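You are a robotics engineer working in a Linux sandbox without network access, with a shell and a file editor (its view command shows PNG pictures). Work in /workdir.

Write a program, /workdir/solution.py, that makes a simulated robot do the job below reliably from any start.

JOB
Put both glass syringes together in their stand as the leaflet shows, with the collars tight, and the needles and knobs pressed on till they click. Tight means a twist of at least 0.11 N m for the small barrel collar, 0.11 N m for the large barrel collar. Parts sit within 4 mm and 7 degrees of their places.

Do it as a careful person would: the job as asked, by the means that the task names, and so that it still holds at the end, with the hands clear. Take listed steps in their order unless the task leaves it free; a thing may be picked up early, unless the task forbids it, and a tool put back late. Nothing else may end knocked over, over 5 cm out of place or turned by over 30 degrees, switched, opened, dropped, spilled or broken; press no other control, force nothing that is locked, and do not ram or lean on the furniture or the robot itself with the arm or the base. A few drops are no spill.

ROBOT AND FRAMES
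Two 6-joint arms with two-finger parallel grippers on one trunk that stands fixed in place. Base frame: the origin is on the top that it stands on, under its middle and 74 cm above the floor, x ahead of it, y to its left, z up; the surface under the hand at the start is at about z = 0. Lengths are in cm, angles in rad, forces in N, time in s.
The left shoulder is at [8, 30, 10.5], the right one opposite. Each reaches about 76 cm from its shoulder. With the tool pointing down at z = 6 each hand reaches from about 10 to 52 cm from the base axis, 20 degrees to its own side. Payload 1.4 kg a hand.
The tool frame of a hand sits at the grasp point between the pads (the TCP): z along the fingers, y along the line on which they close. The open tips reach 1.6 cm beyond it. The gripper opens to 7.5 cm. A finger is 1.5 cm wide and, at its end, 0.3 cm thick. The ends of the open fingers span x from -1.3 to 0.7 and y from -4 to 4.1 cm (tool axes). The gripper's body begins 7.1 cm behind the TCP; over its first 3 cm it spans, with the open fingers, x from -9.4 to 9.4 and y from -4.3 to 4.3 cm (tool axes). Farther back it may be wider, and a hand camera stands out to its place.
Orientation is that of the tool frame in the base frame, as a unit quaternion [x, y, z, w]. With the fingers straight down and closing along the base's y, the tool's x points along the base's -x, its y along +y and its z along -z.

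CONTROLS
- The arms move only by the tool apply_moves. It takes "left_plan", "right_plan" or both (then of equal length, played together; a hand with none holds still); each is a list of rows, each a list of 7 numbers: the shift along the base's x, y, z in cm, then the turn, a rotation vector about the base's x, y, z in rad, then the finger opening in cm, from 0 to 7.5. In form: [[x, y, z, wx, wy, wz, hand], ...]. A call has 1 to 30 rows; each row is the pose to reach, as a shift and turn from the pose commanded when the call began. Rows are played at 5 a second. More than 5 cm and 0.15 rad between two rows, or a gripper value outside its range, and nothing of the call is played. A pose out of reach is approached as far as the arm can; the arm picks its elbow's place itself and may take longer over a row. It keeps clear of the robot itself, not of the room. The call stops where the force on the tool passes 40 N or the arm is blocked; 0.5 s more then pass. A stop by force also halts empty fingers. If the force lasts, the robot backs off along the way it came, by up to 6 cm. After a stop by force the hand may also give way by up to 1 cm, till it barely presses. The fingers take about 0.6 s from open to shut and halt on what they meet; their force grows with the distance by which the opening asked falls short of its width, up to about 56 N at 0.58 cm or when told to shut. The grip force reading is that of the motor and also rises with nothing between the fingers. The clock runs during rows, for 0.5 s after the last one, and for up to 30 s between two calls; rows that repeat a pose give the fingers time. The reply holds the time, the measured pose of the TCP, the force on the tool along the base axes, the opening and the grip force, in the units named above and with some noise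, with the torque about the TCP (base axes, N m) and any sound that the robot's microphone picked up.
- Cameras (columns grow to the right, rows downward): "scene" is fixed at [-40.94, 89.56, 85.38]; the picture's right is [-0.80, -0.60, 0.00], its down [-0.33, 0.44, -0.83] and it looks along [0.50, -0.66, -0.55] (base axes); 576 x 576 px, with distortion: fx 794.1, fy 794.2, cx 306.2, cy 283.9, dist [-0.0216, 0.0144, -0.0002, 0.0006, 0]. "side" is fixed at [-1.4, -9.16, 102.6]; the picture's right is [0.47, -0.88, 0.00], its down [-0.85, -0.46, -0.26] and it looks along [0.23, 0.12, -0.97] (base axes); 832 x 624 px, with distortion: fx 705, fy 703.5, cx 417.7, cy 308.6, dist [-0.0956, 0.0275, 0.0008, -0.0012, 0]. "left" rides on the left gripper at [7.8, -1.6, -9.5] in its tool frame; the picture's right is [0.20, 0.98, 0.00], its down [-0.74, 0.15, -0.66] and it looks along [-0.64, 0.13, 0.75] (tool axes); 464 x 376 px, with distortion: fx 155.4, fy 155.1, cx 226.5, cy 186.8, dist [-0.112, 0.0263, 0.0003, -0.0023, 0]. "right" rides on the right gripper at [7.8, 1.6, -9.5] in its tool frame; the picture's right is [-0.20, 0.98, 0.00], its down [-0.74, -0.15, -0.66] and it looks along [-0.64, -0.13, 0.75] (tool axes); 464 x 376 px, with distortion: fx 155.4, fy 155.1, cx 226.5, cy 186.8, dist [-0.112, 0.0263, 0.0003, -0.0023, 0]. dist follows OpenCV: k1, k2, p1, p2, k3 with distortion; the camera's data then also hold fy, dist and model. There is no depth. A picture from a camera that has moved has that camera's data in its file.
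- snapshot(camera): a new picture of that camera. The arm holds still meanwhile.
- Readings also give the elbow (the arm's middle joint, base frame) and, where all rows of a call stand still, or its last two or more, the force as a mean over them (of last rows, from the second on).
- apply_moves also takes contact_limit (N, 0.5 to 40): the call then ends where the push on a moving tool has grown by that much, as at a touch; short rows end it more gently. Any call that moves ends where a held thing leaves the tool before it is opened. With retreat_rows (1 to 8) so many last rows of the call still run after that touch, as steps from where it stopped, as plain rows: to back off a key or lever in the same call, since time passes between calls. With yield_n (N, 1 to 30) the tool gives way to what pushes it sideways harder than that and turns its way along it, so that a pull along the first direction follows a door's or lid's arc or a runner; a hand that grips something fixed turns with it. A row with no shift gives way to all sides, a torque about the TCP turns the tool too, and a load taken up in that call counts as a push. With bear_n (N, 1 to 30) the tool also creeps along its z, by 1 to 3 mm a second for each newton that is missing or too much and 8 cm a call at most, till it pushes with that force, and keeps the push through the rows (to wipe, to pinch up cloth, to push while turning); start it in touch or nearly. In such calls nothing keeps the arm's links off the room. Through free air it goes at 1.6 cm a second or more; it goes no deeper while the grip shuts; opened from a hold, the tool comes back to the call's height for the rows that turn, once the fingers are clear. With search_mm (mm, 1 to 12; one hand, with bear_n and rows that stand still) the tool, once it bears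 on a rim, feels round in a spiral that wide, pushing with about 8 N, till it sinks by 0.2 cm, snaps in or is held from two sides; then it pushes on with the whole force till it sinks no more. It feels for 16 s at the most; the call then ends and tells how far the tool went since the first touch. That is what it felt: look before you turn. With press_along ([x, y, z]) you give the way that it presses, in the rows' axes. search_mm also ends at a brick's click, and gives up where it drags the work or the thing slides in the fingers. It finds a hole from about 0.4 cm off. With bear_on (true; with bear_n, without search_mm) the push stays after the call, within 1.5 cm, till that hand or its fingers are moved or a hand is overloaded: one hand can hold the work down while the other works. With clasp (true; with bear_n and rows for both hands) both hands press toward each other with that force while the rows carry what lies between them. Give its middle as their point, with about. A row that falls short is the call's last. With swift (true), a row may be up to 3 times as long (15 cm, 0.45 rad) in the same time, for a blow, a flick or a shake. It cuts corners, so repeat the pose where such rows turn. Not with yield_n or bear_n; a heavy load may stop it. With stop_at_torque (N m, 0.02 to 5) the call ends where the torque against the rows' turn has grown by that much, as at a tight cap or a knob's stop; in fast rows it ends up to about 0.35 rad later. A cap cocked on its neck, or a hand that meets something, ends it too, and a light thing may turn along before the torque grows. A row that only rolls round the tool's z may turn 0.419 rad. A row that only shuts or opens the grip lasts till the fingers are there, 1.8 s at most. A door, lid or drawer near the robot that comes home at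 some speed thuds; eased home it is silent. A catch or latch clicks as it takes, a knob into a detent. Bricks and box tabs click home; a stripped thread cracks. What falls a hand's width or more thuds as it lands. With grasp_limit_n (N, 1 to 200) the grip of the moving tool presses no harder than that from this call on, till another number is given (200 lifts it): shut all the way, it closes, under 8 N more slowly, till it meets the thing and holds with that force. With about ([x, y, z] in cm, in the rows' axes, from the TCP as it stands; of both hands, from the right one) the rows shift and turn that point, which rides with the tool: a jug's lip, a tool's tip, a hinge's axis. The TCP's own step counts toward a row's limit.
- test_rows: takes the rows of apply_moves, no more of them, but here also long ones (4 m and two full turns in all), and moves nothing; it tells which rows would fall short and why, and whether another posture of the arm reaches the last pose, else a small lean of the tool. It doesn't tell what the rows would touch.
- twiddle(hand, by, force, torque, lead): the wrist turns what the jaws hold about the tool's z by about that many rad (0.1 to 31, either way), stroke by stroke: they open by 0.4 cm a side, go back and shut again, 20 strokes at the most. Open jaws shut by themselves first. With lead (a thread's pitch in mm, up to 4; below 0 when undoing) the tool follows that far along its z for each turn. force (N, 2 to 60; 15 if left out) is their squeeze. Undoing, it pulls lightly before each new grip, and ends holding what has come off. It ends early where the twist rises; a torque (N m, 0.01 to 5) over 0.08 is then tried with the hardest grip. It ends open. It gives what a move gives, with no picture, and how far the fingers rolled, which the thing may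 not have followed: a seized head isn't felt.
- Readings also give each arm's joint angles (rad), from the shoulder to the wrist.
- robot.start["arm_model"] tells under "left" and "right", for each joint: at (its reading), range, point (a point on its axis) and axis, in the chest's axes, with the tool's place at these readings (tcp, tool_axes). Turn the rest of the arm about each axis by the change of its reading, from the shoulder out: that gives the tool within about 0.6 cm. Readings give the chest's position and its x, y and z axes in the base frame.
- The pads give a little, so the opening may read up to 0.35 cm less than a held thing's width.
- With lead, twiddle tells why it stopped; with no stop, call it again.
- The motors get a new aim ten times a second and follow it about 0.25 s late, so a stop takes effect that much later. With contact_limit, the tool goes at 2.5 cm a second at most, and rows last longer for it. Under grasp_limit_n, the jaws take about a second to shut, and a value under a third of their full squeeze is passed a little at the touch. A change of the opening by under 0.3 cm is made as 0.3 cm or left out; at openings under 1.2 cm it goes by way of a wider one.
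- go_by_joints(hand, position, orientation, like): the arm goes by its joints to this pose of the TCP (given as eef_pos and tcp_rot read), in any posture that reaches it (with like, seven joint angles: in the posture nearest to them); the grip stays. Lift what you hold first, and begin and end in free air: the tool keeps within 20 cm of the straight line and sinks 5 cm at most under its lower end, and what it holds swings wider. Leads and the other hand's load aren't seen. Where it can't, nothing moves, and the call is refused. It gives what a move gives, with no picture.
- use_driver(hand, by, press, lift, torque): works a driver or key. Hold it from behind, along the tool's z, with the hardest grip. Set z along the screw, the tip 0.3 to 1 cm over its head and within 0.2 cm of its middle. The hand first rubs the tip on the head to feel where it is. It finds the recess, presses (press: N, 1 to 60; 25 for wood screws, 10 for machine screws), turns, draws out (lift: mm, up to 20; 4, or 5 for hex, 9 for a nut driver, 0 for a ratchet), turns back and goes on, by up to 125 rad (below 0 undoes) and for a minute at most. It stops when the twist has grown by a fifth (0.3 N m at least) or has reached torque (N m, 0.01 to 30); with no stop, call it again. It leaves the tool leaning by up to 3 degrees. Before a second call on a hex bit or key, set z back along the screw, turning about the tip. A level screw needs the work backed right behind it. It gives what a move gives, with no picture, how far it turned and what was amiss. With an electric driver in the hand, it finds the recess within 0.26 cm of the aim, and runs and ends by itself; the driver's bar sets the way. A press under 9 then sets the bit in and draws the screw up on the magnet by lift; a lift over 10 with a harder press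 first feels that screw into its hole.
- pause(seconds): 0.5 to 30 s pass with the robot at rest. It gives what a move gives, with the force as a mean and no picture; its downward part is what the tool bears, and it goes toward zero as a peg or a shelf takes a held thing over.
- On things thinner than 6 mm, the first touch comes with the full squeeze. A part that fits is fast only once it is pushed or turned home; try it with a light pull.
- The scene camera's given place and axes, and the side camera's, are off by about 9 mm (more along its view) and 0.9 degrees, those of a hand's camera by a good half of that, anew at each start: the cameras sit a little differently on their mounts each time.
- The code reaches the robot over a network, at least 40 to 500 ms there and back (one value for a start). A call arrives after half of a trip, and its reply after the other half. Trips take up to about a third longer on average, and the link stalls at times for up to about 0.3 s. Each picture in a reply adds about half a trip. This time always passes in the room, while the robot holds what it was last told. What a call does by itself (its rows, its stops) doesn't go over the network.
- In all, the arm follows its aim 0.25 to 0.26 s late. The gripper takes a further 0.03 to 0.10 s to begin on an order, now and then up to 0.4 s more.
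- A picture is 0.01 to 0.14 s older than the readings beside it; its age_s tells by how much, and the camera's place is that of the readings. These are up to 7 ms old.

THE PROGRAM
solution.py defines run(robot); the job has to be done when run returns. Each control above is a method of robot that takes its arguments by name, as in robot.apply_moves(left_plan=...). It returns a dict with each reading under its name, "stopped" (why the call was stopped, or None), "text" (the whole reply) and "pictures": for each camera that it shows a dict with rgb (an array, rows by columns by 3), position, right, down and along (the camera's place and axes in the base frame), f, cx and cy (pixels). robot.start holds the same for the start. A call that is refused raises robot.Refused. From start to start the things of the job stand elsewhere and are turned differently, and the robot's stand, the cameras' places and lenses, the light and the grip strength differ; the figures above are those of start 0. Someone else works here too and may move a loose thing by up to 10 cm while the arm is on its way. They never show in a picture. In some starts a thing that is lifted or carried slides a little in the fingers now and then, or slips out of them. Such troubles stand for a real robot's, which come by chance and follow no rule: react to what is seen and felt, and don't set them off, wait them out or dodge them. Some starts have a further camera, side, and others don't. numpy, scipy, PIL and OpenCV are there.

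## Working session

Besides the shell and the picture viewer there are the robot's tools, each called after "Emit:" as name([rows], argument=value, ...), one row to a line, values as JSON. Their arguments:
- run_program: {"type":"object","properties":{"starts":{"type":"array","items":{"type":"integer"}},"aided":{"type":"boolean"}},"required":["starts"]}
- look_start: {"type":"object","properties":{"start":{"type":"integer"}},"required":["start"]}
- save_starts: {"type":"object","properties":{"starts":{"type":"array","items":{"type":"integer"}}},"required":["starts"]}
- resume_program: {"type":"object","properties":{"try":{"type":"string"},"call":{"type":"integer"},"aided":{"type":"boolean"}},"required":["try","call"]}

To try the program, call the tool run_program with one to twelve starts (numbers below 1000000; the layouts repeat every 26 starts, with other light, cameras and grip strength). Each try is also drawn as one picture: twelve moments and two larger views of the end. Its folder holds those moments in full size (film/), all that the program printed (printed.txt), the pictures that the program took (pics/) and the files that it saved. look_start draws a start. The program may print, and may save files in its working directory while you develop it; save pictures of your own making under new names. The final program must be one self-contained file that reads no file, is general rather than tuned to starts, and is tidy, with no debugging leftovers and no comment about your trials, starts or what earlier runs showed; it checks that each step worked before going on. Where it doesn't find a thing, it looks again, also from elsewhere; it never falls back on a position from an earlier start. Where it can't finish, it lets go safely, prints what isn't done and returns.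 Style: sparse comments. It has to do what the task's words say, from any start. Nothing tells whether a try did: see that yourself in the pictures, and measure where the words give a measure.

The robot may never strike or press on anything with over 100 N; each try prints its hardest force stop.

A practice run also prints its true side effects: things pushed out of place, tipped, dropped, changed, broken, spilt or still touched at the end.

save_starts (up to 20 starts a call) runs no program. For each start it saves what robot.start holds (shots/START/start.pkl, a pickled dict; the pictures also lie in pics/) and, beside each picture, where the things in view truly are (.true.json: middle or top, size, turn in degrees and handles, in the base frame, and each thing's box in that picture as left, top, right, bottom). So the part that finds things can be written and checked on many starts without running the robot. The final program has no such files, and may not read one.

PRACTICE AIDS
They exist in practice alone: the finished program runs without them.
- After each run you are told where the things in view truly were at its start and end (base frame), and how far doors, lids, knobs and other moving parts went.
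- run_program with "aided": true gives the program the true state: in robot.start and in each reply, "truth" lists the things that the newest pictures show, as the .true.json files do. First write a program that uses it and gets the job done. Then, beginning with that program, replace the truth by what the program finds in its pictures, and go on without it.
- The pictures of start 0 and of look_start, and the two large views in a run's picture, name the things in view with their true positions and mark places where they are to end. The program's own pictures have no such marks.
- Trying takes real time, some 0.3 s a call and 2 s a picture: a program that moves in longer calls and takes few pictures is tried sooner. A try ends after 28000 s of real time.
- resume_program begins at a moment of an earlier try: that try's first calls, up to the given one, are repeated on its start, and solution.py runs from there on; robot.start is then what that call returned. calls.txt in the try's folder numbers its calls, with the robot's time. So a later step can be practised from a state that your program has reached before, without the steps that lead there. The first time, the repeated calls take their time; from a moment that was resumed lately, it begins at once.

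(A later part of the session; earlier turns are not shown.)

```bash
cd /workdir; ls; wc -l src/*.py; cat build.sh; cat src/h_screw.py
```

```text
__pycache__
build.sh
dev
pics
runs
shots
solution.py
src
start0
v
   137 src/a_kin.py
    92 src/b_space.py
   266 src/c_arm.py
   265 src/d_things.py
   128 src/e_view.py
   101 src/e_wfit.py
   145 src/e_xmap.py
   149 src/f_rig.py
   232 src/g_eyes.py
   357 src/h_hands.py
   153 src/h_screw.py
   150 src/i_job.py
  2175 total
#!/bin/bash
# build.sh            -> final ; build.sh "{cfg}" -> with development hooks
cd /workdir
if [ -z "$1" ]; then cat src/*.py > solution.py; else
python3 - "$1" <<'P'
import sys,glob
open('solution.py','w').write(''.join(open(f).read() for f in sorted(glob.glob('src/*.py')))+open('dev/hook.py').read().replace('__CFG__',sys.argv[1]))
P
fi
python3 -m py_compile solution.py && wc -l solution.py


# ---------------------------------------------------------------- screwing with two hands

HOLD_POINT, HOLD_HEIGHT, REGRIP = vec(0, 0, .85), 4.45, .9
PITCH, FULL_TURN = .15, 2 * math.pi
HOME_TWIST, SLIP_TWIST = .21, .13
Screwing = collections.namedtuple('Screwing', 'holder hold turner tilt first last')


def hold_pose(barrel, R, back=0.0):
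    return barrel.point(HOLD_HEIGHT) - R @ (HOLD_POINT + back * UP) + .25 * max(back - 2, 0) * UP, R


def turn_pose(collar, heading, tilt, rise=0.0):
    R = aim(heading, tilt)
    return collar.point(grip_height(collar, tilt, .15)) + rise * UP - R @ GRASPS['collar'].point, R


class Wrists(Hands):
    def plan_screwing(self, barrel, collar):
        """Picks the hand that holds the barrel, and the longest stroke beside it for the hand that turns."""
        best, soft = (-30, None), self.names(barrel)
        for holder in self.arms.values():
            turner = self.arms[OTHER[holder.hand]]
            strokes, space = [], self.space(turner, soft, alone=True)
            for tilt in vec(35, 27, 43, 51) * DEG:
                links = np.array([turner.reach(*turn_pose(collar, HEADINGS, tilt, rise)) for rise in (-.3, 5)])
                gap = space.gap(links, width(collar) + 1.6, leeway=.06).min(0)
                strokes.append((tilt, gap > .5, turner.spheres(links[:, gap > .5], width(collar) + REGRIP),
                                np.minimum(gap, 2) - turner.dislike(links).max(0) - abs(tilt - 35 * DEG)))
            space = self.space(holder, soft + ['stand'], alone=True)
            for tilt in vec(84, 92, 76, 68) * DEG:
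                R = aim(HEADINGS, tilt)
                links = np.array([holder.reach(*hold_pose(barrel, R, back)) for back in (0, 2.5, 5)])
                gap = space.gap(links, width(barrel) + 1.8, leeway=.05).min(0)
                ease = np.minimum(gap, 2) - holder.dislike(links).max(0) - abs(tilt - 84 * DEG)
                for i, (turn_tilt, free, spheres, turn_ease) in itertools.product(np.flatnonzero(gap > .5), strokes):
                    apart = np.zeros(len(HEADINGS))
                    apart[free] = mutual_gap(spheres, holder.spheres(links[0, i], width(barrel))).min(0).clip(0, .7)
                    for count in range(3, 11):
                        window = (np.arange(len(HEADINGS))[:, None] + np.arange(count + 1)) % len(HEADINGS)
                        least = apart[window].min(1)
                        score = np.where(least > .2, ease[i] + turn_ease[window].min(1) + 3 * math.log(count) + 5 * least, -99)
                        if score.max() > best[0]:
                            last = HEADINGS[score.argmax()]
                            best = score.max(), Screwing(holder, R[i], turner, turn_tilt, last + count * HEADINGS[1], last)
        if best[1] is None:
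            raise Trouble('the hands have no room to turn the ' + collar.name)
        plan = best[1]
        note('plan screwing', plan.holder.hand, best[0], math.acos(-plan.hold[2, 2]) / DEG, heading_of(plan.hold) / DEG, vec(*plan[3:]) / DEG)
        return plan

    def hold_barrel(self, arm, barrel, R):
        self.grip(arm, width(barrel) + 1.8)
        self.make_way(arm, arm.reach(*hold_pose(barrel, R))[None])
        self.travel(arm, arm.reach(*hold_pose(barrel, R, 5)))
        self.observe([arm], barrel)
        self.line(arm, *hold_pose(barrel, R, 2.5))
        self.observe([arm], barrel)
        self.glide(arm, lambda back: hold_pose(barrel, R, back), (2, 1.2, .5), .06)
        if not self.close_on(arm, barrel):
            barrel.root.found = False
            raise Trouble('the fingers did not close on the ' + barrel.name)

    def stroke_left(self, plan):
        """The angle that the turning hand can still go clockwise."""
        return wrap(heading_of(plan.turner.pose()[1]) - plan.last)

    def swing(self, plan, collar, angle, pace, **options):
        """Swings the turning hand clockwise about the collar's axis, following the thread while it grips."""
        turner, before, t = plan.turner, self.stroke_left(plan), np.linspace(0, 1, 13)[1:]
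        p, R = turn_pose(collar, plan.last + before - t * angle, plan.tilt)
        sink = .1 * angle * t[:, None] * UP * (turner.opening == 0)
        stopped = self.follow(turner, turner.reach(p - sink, R), pace, **options)
        if stopped and 'torque' not in stopped:
            raise Trouble(stopped)
        if turner.opening == 0:
            collar.screwed += before - self.stroke_left(plan)
            collar.shift(np.clip(COLLAR_REST + PITCH * collar.screwed / FULL_TURN, 0, COLLAR_HOME) * -1
                         + collar.parent.height - (collar.point(0) - collar.parent.point(0))[2])
        return stopped

    def regrip(self, plan, collar, heading):
        self.grip(plan.turner, width(collar) + REGRIP)
        self.swing(plan, collar, wrap(plan.last + self.stroke_left(plan) - heading), 2)
        self.glide(plan.turner, lambda rise: turn_pose(collar, heading, plan.tilt, rise), (), .08, .3)
        idle = plan.holder.torque[2]
        if not self.close_on(plan.turner, collar):
            raise Trouble('the fingers did not close on the ' + collar.name)
        return idle

    def drive(self, plan, collar):
        """Turns the collar down by strokes, and creeps on where it resists till both wrists feel it home."""
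        turner, holder = plan.turner, plan.holder
        idle, free, twists = [self.regrip(plan, collar, plan.first)], [0.0], None
        for _ in range(300):
            if collar.screwed > 3.5 * FULL_TURN:
                break
            if self.stroke_left(plan) < 4 * DEG:
                idle.append(self.regrip(plan, collar, plan.first))
            if twists is None:
                if self.swing(plan, collar, self.stroke_left(plan), .9, stop_at_torque=.15):
                    twists = []
                else:
                    free.append(turner.torque[2])
                note('   stroke', collar.screwed / DEG, turner.torque[2], holder.torque[2], turner.force, holder.force, truly(collar))
                continue
            before, step = self.stroke_left(plan), -1.5 * DEG * UP
            self.play(turner, [np.r_[np.cross(step, turner.pose()[0] - collar.point(1)), step]] * 3)
            collar.screwed += before - self.stroke_left(plan)
            twists.append((turner.torque[2] - np.median(free) + np.median(idle) - holder.torque[2]) / 2)
            note('     creep', collar.screwed / DEG, twists[-1], turner.torque[2], holder.torque[2], truly(collar))
            if len(twists) > 2 and np.mean(twists[-3:]) > HOME_TWIST or len(twists) > 30 and np.mean(twists[-10:]) > SLIP_TWIST:
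                return
            if len(twists) > 40 or len(twists) > 7 and np.mean(twists[-6:]) < .04:
                twists = None
        raise Trouble('the %s does not get tight' % collar.name)

    def undo(self, plan, collar):
        """Turns the collar back off its thread, so that it can sit square again."""
        collar.undone = True
        while collar.screwed > -20 * DEG:
            self.regrip(plan, collar, plan.last)
            self.swing(plan, collar, plan.last - plan.first, .9)
        collar.screwed = 0

    def screw(self, barrel, collar):
        plan = self.plan_screwing(barrel, collar)
        turner, holder = plan.turner, plan.holder

        def goal(rise):
            return turn_pose(collar, plan.first, plan.tilt, rise)

        self.hold_barrel(holder, barrel, plan.hold)
        self.grip(turner, width(collar) + 1.6)
        self.travel(turner, turner.reach(*goal(5)), may_ask=False)
        self.observe([turner], collar)
        self.line(turner, *goal(2))
        self.observe([turner], collar)
        self.grip(turner, width(collar) + REGRIP)
        try:
            self.glide(turner, goal, (1.2, .5), .1)
            self.drive(plan, collar)
            if collar.screwed < 1.5 * FULL_TURN and not collar.undone:
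                self.undo(plan, collar)
                self.drive(plan, collar)
        except Blocked:
            turner.shunned.append(turner.links)
            raise
        collar.fast = True
        self.let_go(turner, 5, 1)
        self.withdraw(holder)
```

```bash
cd /workdir; cat src/b_space.py src/c_arm.py
```

```text
# ---------------------------------------------------------------- the robot's body as spheres

def finger_spheres():
    profile = [(1.4, -.4, .4, .35), (.9, -.75, .6, .4), (.3, -1.15, .6, .5), (-.5, -1.65, .55, .7), (-1.5, -2.3, .45, 1.0),
               (-2.6, -3.1, .3, 1.4), (-3.8, -4.6, .2, 1.9), (-5.2, -8.3, .3, 2.3), (-6.6, -8.3, .6, 2.3)]
    return np.array([(x, t / 2, z, t / 2) for z, far, near, t in profile
                     for x in np.linspace(far, near, 2 + int((near - far) / max(.7, t)))])


FINGER = finger_spheres()
PALM = np.array([(x, y, -8.4, 1.3) for x in np.linspace(-8.1, 0, 5) for y in np.linspace(-3.6, 3.6, 4)]
                + [(-4.4, 0, z, 3.0) for z in (-11, -13.5, -16)])
CAMERA = np.array([(8.5, -1.75, -10.3, 1.9)] + [(x, -.135 * (x + 4.4), -11.3, .7) for x in (0, 2, 4, 6)])
TIPS = np.r_[FINGER[:, 2] > -2, FINGER[:, 2] > -2]
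N_HAND = 2 * len(FINGER) + len(PALM) + len(CAMERA)
N_ARM = 17


def body(hand, q, opening, load=np.zeros((0, 4))):
    """Spheres [x, y, z, r] of a load given in tool axes, the hand and the arm, in this order."""
    shoulder, elbow, fore, wrist, p, R, link = chain(hand, q)
    finger = FINGER + [0, opening / 2, 0, 0]
    local = np.vstack([load, finger, finger * [1, -1, 1, 1], PALM, CAMERA * [1, SIDE[hand], 1, 1]])
    root = elbow - 6 * (rot(2, q[..., 0]) @ rot(1, q[..., 1] + q[..., 2]))[..., 0]
    x = link[..., 0]
    arm = [(wrist + 5.5 * x, 3.3), (wrist + 7.5 * x, 3.3), (fore, 3.9), ((fore + wrist) / 2 + 3.5 * x, 2.6), (elbow, 4.8)]
    arm += [(root + (fore - root) * t, 4.4 if t < .2 else 3.2) for t in np.linspace(.1, .85, 6)]
    arm += [(shoulder + (elbow - shoulder) * t, 3.6) for t in np.linspace(.1, .85, 6)]
    centres = np.concatenate([local[:, :3] @ np.swapaxes(R, -1, -2) + p[..., None, :],
                              np.stack([c for c, _ in arm], -2)], -2)
    radii = np.broadcast_to(np.r_[local[:, 3], [r for _, r in arm]], centres.shape[:-1])
    return np.concatenate([centres, radii[..., None]], -1)


def segment_gap(S, a, b):
    d = (b - a)[..., None, :]
    v = S[..., :3] - a[..., None, :]
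    t = np.clip((v * d).sum(-1) / (d * d).sum(-1), 0, 1)
    return norm(v - t[..., None] * d) - S[..., 3]


def own_gap(hand, q):
    """Room before the robot would refuse the posture: it keeps the wide-open hand off its own body."""
    shoulder, elbow = chain(hand, q)[:2]
    S = body(hand, q, 7.5)
    H = S[..., :N_HAND, :]
    return np.minimum.reduce([
        segment_gap(H, shoulder, elbow).min(-1) - 3.3,
        (norm(H[..., :3] - shoulder[..., None, :]) - H[..., 3]).min(-1) - 4.5,
        (solid_gaps(H[..., :3], ROBOT_FEET).min(-1) - H[..., 3]).min(-1),
        segment_gap(S, vec(0, 0, 8), vec(-22, 0, 60)).min(-1) - 2.7])


def mutual_gap(S, T):
    """Least distance between each set of spheres in S and the one set T."""
    a, b = S.astype(np.float32), T.astype(np.float32)
    d = (a[..., :3] ** 2).sum(-1)[..., None] + (b[:, :3] ** 2).sum(-1) - 2 * a[..., :3] @ b[:, :3].T
    return ((np.sqrt(np.maximum(d, 0)) - b[:, 3]).min(-1) - a[..., 3]).min(-1)


# ---------------------------------------------------------------- upright solids

def box(x, y, z0, z1, hx, hy, yaw=0.0):
    return [x, y, z0, z1, hx, hy, 0.0, yaw]


def cylinder(x, y, z0, z1, r):
    return [x, y, z0, z1, 0.0, 0.0, r, 0.0]


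ROBOT_FEET = np.array([cylinder(0, 0, -1, 10, 4.4)] + [solid for y in (-30, 30) for solid in
                                                       (box(6.4, y, -1, 5, 3.6, 10.9), cylinder(6, y, -1, 11, 4))])


def placed(solids, pose):
    S = np.array(solids, float)
    S[:, :2] = S[:, :2] @ rot(2, pose[2])[:2, :2].T + pose[:2]
    S[:, 7] += pose[2]
    return S


def solid_gaps(P, solids):
    """Signed distances [..., solid] of points from the solids."""
    P, S = P.astype(np.float32), solids.astype(np.float32)
    dx, dy = P[..., :1] - S[:, 0], P[..., 1:2] - S[:, 1]
    c, s = np.cos(S[:, 7]), np.sin(S[:, 7])
    u, v = abs(dx * c + dy * s) - S[:, 4], abs(dy * c - dx * s) - S[:, 5]
    a = np.sqrt(np.maximum(u, 0) ** 2 + np.maximum(v, 0) ** 2) + np.minimum(np.maximum(u, v), 0) - S[:, 6]
    b = abs(P[..., 2:3] - (S[:, 2] + S[:, 3]) / 2) - (S[:, 3] - S[:, 2]) / 2
    return np.sqrt(np.maximum(a, 0) ** 2 + np.maximum(b, 0) ** 2) + np.minimum(np.maximum(a, b), 0)


# ---------------------------------------------------------------- what is believed, and the arms

class Belief:
    """Joint Gaussian over the arms' errors and the places of the things."""

    def __init__(self):
        self.x, self.P = np.zeros(0), np.zeros((0, 0))

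    def add(self, mean, spread):
        where = slice(len(self.x), len(self.x) + len(mean))
        self.x, self.P = np.r_[self.x, mean], np.pad(self.P, (0, len(mean)))
        self.reset(where, mean, spread)
        return where

    def reset(self, where, mean, spread):
        self.x[where] = mean
        self.P[where, :] = self.P[:, where] = 0
        self.loosen(where, spread)

    def loosen(self, where, spread):
        spread = np.asarray(spread, float)
        self.P[where, where] += np.diag(spread ** 2) if spread.ndim == 1 else spread @ spread.T

    def fade(self, where, keep, spread):
        self.x[where] *= keep
        self.P[where, :] *= keep
        self.P[:, where] *= keep
        self.loosen(where, spread * math.sqrt(1 - keep ** 2))

    def save(self):
        return self.x.copy(), self.P.copy()

    def restore(self, saved):
        self.x, self.P = saved[0].copy(), saved[1].copy()


# Joint offsets (6), foot shift (3) and tilt (2), flex per N m (4), first joint's play, camera shift (3) and turn (3).
ERROR_MEAN = np.r_[np.zeros(11), vec(.05, .05, .27, .65, -.11) * DEG, np.zeros(6)]
ERROR_SPREAD = np.r_[vec(.8, .7, .7, 2.5, 2, 2.5) * DEG, .9, .5, .5, vec(.4, 1.2, .02, .05, .08, .25, .03) * DEG,
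                     .7, .7, .7, vec(.5, .5, .5) * DEG]
JITTER = np.full(6, .06 * DEG)
JOINT_STIFFNESS = vec(80, 80, 80, 14, 12, 12)
NO_LOAD = np.zeros((0, 4))


def joint_lines(hand, q):
    """Axis and a point of each joint, [..., 6, 3]."""
    shoulder, elbow, fore, wrist, _, R, link = chain(hand, q)
    side = link[..., 1]
    return (np.stack([0 * side + UP, side, side, side, link[..., 0], -R[..., 2]], -2),
            np.stack([0 * side + pivot(hand), shoulder, elbow, fore, wrist, wrist], -2))


def joint_torques(hand, q, point, force):
    axes, origins = joint_lines(hand, q)
    return (np.cross(point[..., None, :] - origins, force) * axes).sum(-1) / 100


def weight_torques(hand, q):
    """Of joints 2 to 5."""
    shoulder, elbow, fore, wrist, _, R, _ = chain(hand, q)
    axes, origins = joint_lines(hand, q)
    masses = vec(1.2, 1.0, .45, 1.0) * .0981
    centres = np.stack([(shoulder + elbow) / 2, (elbow + fore) / 2, (fore + wrist) / 2, wrist + R @ vec(.3, 0, 6.2)], -2)
    beyond = np.triu(np.ones((4, 4))) * masses
    lever = beyond @ centres - beyond.sum(1)[:, None] * origins[..., 1:5, :]
    return (np.cross(lever, -UP) * axes[..., 1:5, :]).sum(-1)


class Arm:
    """Motor angles are what the robot reads; link angles are where the arm truly is."""

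    def __init__(self, hand, belief, start):
        self.hand, self.belief = hand, belief
        self.where, self.jitter = belief.add(ERROR_MEAN, ERROR_SPREAD), belief.add(np.zeros(6), JITTER)
        self.motors, self.play = None, 0.0
        self.opening, self.load, self.held, self.grip_width = 7.5, NO_LOAD, None, 0.0
        self.push, self.strain, self.shunned = np.zeros(6), np.zeros(4), []
        self.read(start)
        picture = start['pictures'][hand]
        p, R = forward(hand, self.motors)
        self.lens_place, self.lens_axes = (picture['position'] - p) @ R, R.T @ picture_axes(picture)

    def read(self, reply):
        j, s = reply[self.hand + '_joint angles'], SIDE[self.hand]
        rough = vec(-s * j[0], j[1], j[3], j[4], s * (j[5] - math.pi / 2), s * j[6])
        fine = inverse(self.hand, vec(*reply[self.hand + '_eef_pos']), forward(self.hand, rough)[1])
        q = fine if np.all(abs(fine - rough) < .02) else rough
        if self.motors is not None:
            self.play = self.play_at(q[0])
            self.belief.fade(self.jitter, math.exp(-math.sqrt(norm(q - self.motors))), JITTER)
        self.motors = q
        self.width = reply[self.hand + '_opening']
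        self.force = vec(*reply[self.hand + '_ft_force'])
        self.torque = vec(*reply[self.hand + '_wrist_torque'])

    def play_at(self, turn):
        return float(np.clip(self.play + (turn - self.motors[0]) / (.11 * DEG), -1, 1))

    @property
    def error(self):
        return self.belief.x[self.where]

    def footing(self):
        T, foot = exp_rot(np.r_[self.error[9:11], 0]), pivot(self.hand) * [1, 1, 0]
        return T, foot - T @ foot + self.error[6:9]

    def slack(self, links, play):
        """Link angles less motor angles."""
        d = np.zeros(np.shape(links)) + self.error[:6] + self.belief.x[self.jitter]
        d[..., 0] += self.error[15] * play
        d[..., 1:5] += self.error[11:15] * (weight_torques(self.hand, links) + self.strain)
        return d

    def to_links(self, motors, play):
        return motors + self.slack(motors + self.error[:6], play)

    def to_motors(self, links, play=0.0):
        return links - self.slack(links, play)

    @property
    def links(self):
        return self.to_links(self.motors, self.play)

    def pose(self, links=None):
        T, t = self.footing()
        p, R = forward(self.hand, self.links if links is None else links)
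        return p @ T.T + t, T @ R

    def reach(self, p, R):
        T, t = self.footing()
        return inverse(self.hand, (p - t) @ T, T.T @ R)

    def aimed(self, p, R):
        """The pose that would be read with the TCP truly at p, R."""
        links = self.reach(p, R)
        if self.leeway(links) < -.03:
            raise Trouble('a pose is out of the %s hand\'s reach' % self.hand)
        return forward(self.hand, self.to_motors(links, self.play_at(self.to_motors(links)[0])))

    def give(self, links, point, force):
        """How far the joints must be asked beyond where they are to press down on the point."""
        return joint_torques(self.hand, links, point, -force * UP) / JOINT_STIFFNESS

    def dislike(self, links):
        """Cost of a posture: a wrist turned far, a joint near its end, or one like a posture that failed."""
        cost = .35 * abs(links[..., 4]) + .25 * abs(links[..., 5]) + 6 * np.maximum(.2 - self.leeway(links), 0)
        for failed in self.shunned:
            cost = cost + 2 * np.exp(-(norm(links - failed) / .4) ** 2)
        return np.nan_to_num(cost, nan=99)

    def leeway(self, links):
        """Angle left to the nearest joint limit."""
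        q = self.to_motors(links)
        return np.nan_to_num(np.minimum(q - JOINT_LOW[self.hand], JOINT_HIGH[self.hand] - q).min(-1), nan=-9)

    def spheres(self, links=None, opening=None, load=None):
        S = body(self.hand, self.links if links is None else links, self.opening if opening is None else opening,
                 self.load if load is None else load)
        T, t = self.footing()
        S[..., :3] = S[..., :3] @ T.T + t
        return S

    def motors_of(self, picture):
        R = picture_axes(picture) @ self.lens_axes.T
        q = inverse(self.hand, picture['position'] - R @ self.lens_place, R)
        return q if np.all(abs(q - self.motors) < .05) else self.motors

    def lens(self, links):
        """True place and axes of the hand's camera."""
        p, R = self.pose(links)
        return p + R @ (self.lens_place + self.error[16:19]), R @ exp_rot(self.error[19:22]) @ self.lens_axes

    def frame(self):
        return self.pose()

    def jacobian(self, point, links=None, play=None, lens=False):
        """Shift of a point riding on the tool or on its camera, and its turn, for each term of the belief."""
        links, play = (self.links, self.play) if links is None else (links, play)
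        axes, origins = joint_lines(self.hand, links)
        full = np.zeros((6, len(self.belief.x)))
        J = full[:, self.where]
        J[:, :6] = full[:, self.jitter] = np.c_[np.cross(axes, point - origins), axes].T
        J[:3, 6:9] = np.eye(3)
        J[:3, 9:11], J[3:5, 9:11] = np.cross(np.eye(3)[:2], point - pivot(self.hand) * [1, 1, 0]).T, np.eye(2)
        J[:, 11:15] = J[:, 1:5] * weight_torques(self.hand, links)
        J[:, 15] = J[:, 0] * play
        if lens:
            J[:, 16:] = about(np.kron(np.eye(2), self.pose(links)[1]), point - self.lens(links)[0])
        return full


def about(J, lever):
    """The same shifts and turns, told of a point that lies lever away."""
    return np.vstack([J[:3] + np.cross(J[3:].T, lever).T, J[3:]])


def picture_axes(picture):
    u, _, v = np.linalg.svd(np.array([picture['right'], picture['down'], picture['along']], float).T)
    return u @ v


# ---------------------------------------------------------------- free space and paths

JOINT_COST = vec(36, 34, 30, 24, 20, 14)


class Space:
    """Room for one arm among named solids. Fingertips and load may touch the soft ones."""

    def __init__(self, arm, solids, other=None, soft=()):
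        self.arm, self.other, self.soft = arm, other, soft
        self.solids = np.vstack(list(solids.values()))
        self.is_soft = np.concatenate([[name in soft] * len(s) for name, s in solids.items()]).astype(bool)

    def gap(self, links, opening=None, load=None, leeway=.03):
        arm = self.arm
        load = arm.load if load is None else load
        out = np.full(links.shape[:-1], -9.0)
        ok = arm.leeway(links) > leeway
        if not ok.any():
            return out
        S = arm.spheres(links[ok], opening, load)
        tips = np.r_[np.ones(len(load), bool), TIPS, np.zeros(N_HAND + N_ARM - len(TIPS), bool)]
        G = solid_gaps(S[..., :3], self.solids)
        G[:, tips[:, None] & self.is_soft] = 99
        gap = np.minimum((G.min(-1) - S[..., 3]).min(-1), 2 * own_gap(arm.hand, arm.to_motors(links[ok])) - 1.4)
        if self.other is not None:
            gap = np.minimum(gap, mutual_gap(S, self.other) - 1)
        out[ok] = gap
        return out

    def route(self, start, goal, vias, room):
        """Shortest chain of straight joint moves, or None. Less room is accepted near tight ends."""
        ends = np.array([start, goal])
        tight, tips = self.gap(ends, leeway=-.2), self.arm.pose(ends)[0]

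        def clear(a, b):
            links = a + np.linspace(0, 1, 2 + int(abs((b - a) * JOINT_COST).max() / 1.2))[:, None] * (b - a)
            away = norm(self.arm.pose(links)[0][:, None] - tips)
            need = np.minimum((tight + .2 * np.maximum(away - 1.5, 0)).min(-1) - .3, room)
            return np.all(self.gap(links, leeway=min(.02, self.arm.leeway(start) - .01)) > need)

        if clear(start, goal):
            return [start, goal]
        nodes = np.vstack([ends, vias[self.gap(vias) > np.minimum(room, tight.min() + .5)]])
        cost = norm((nodes[:, None] - nodes) * JOINT_COST) + 4
        cost[0, 1] = cost[1, 0] = 0
        checked = set()
        for _ in range(400):
            before = dijkstra(cost, indices=1, return_predecessors=True)[1]
            if before[0] < 0:
                break
            way = [0]
            while way[-1] != 1:
                way.append(before[way[-1]])
            for a, b in zip(way, way[1:]):
                if (a, b) not in checked and not clear(nodes[a], nodes[b]):
                    cost[a, b] = cost[b, a] = 0
                    break
                checked.add((a, b))
            else:
                return [nodes[i] for i in way]
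        return None
```

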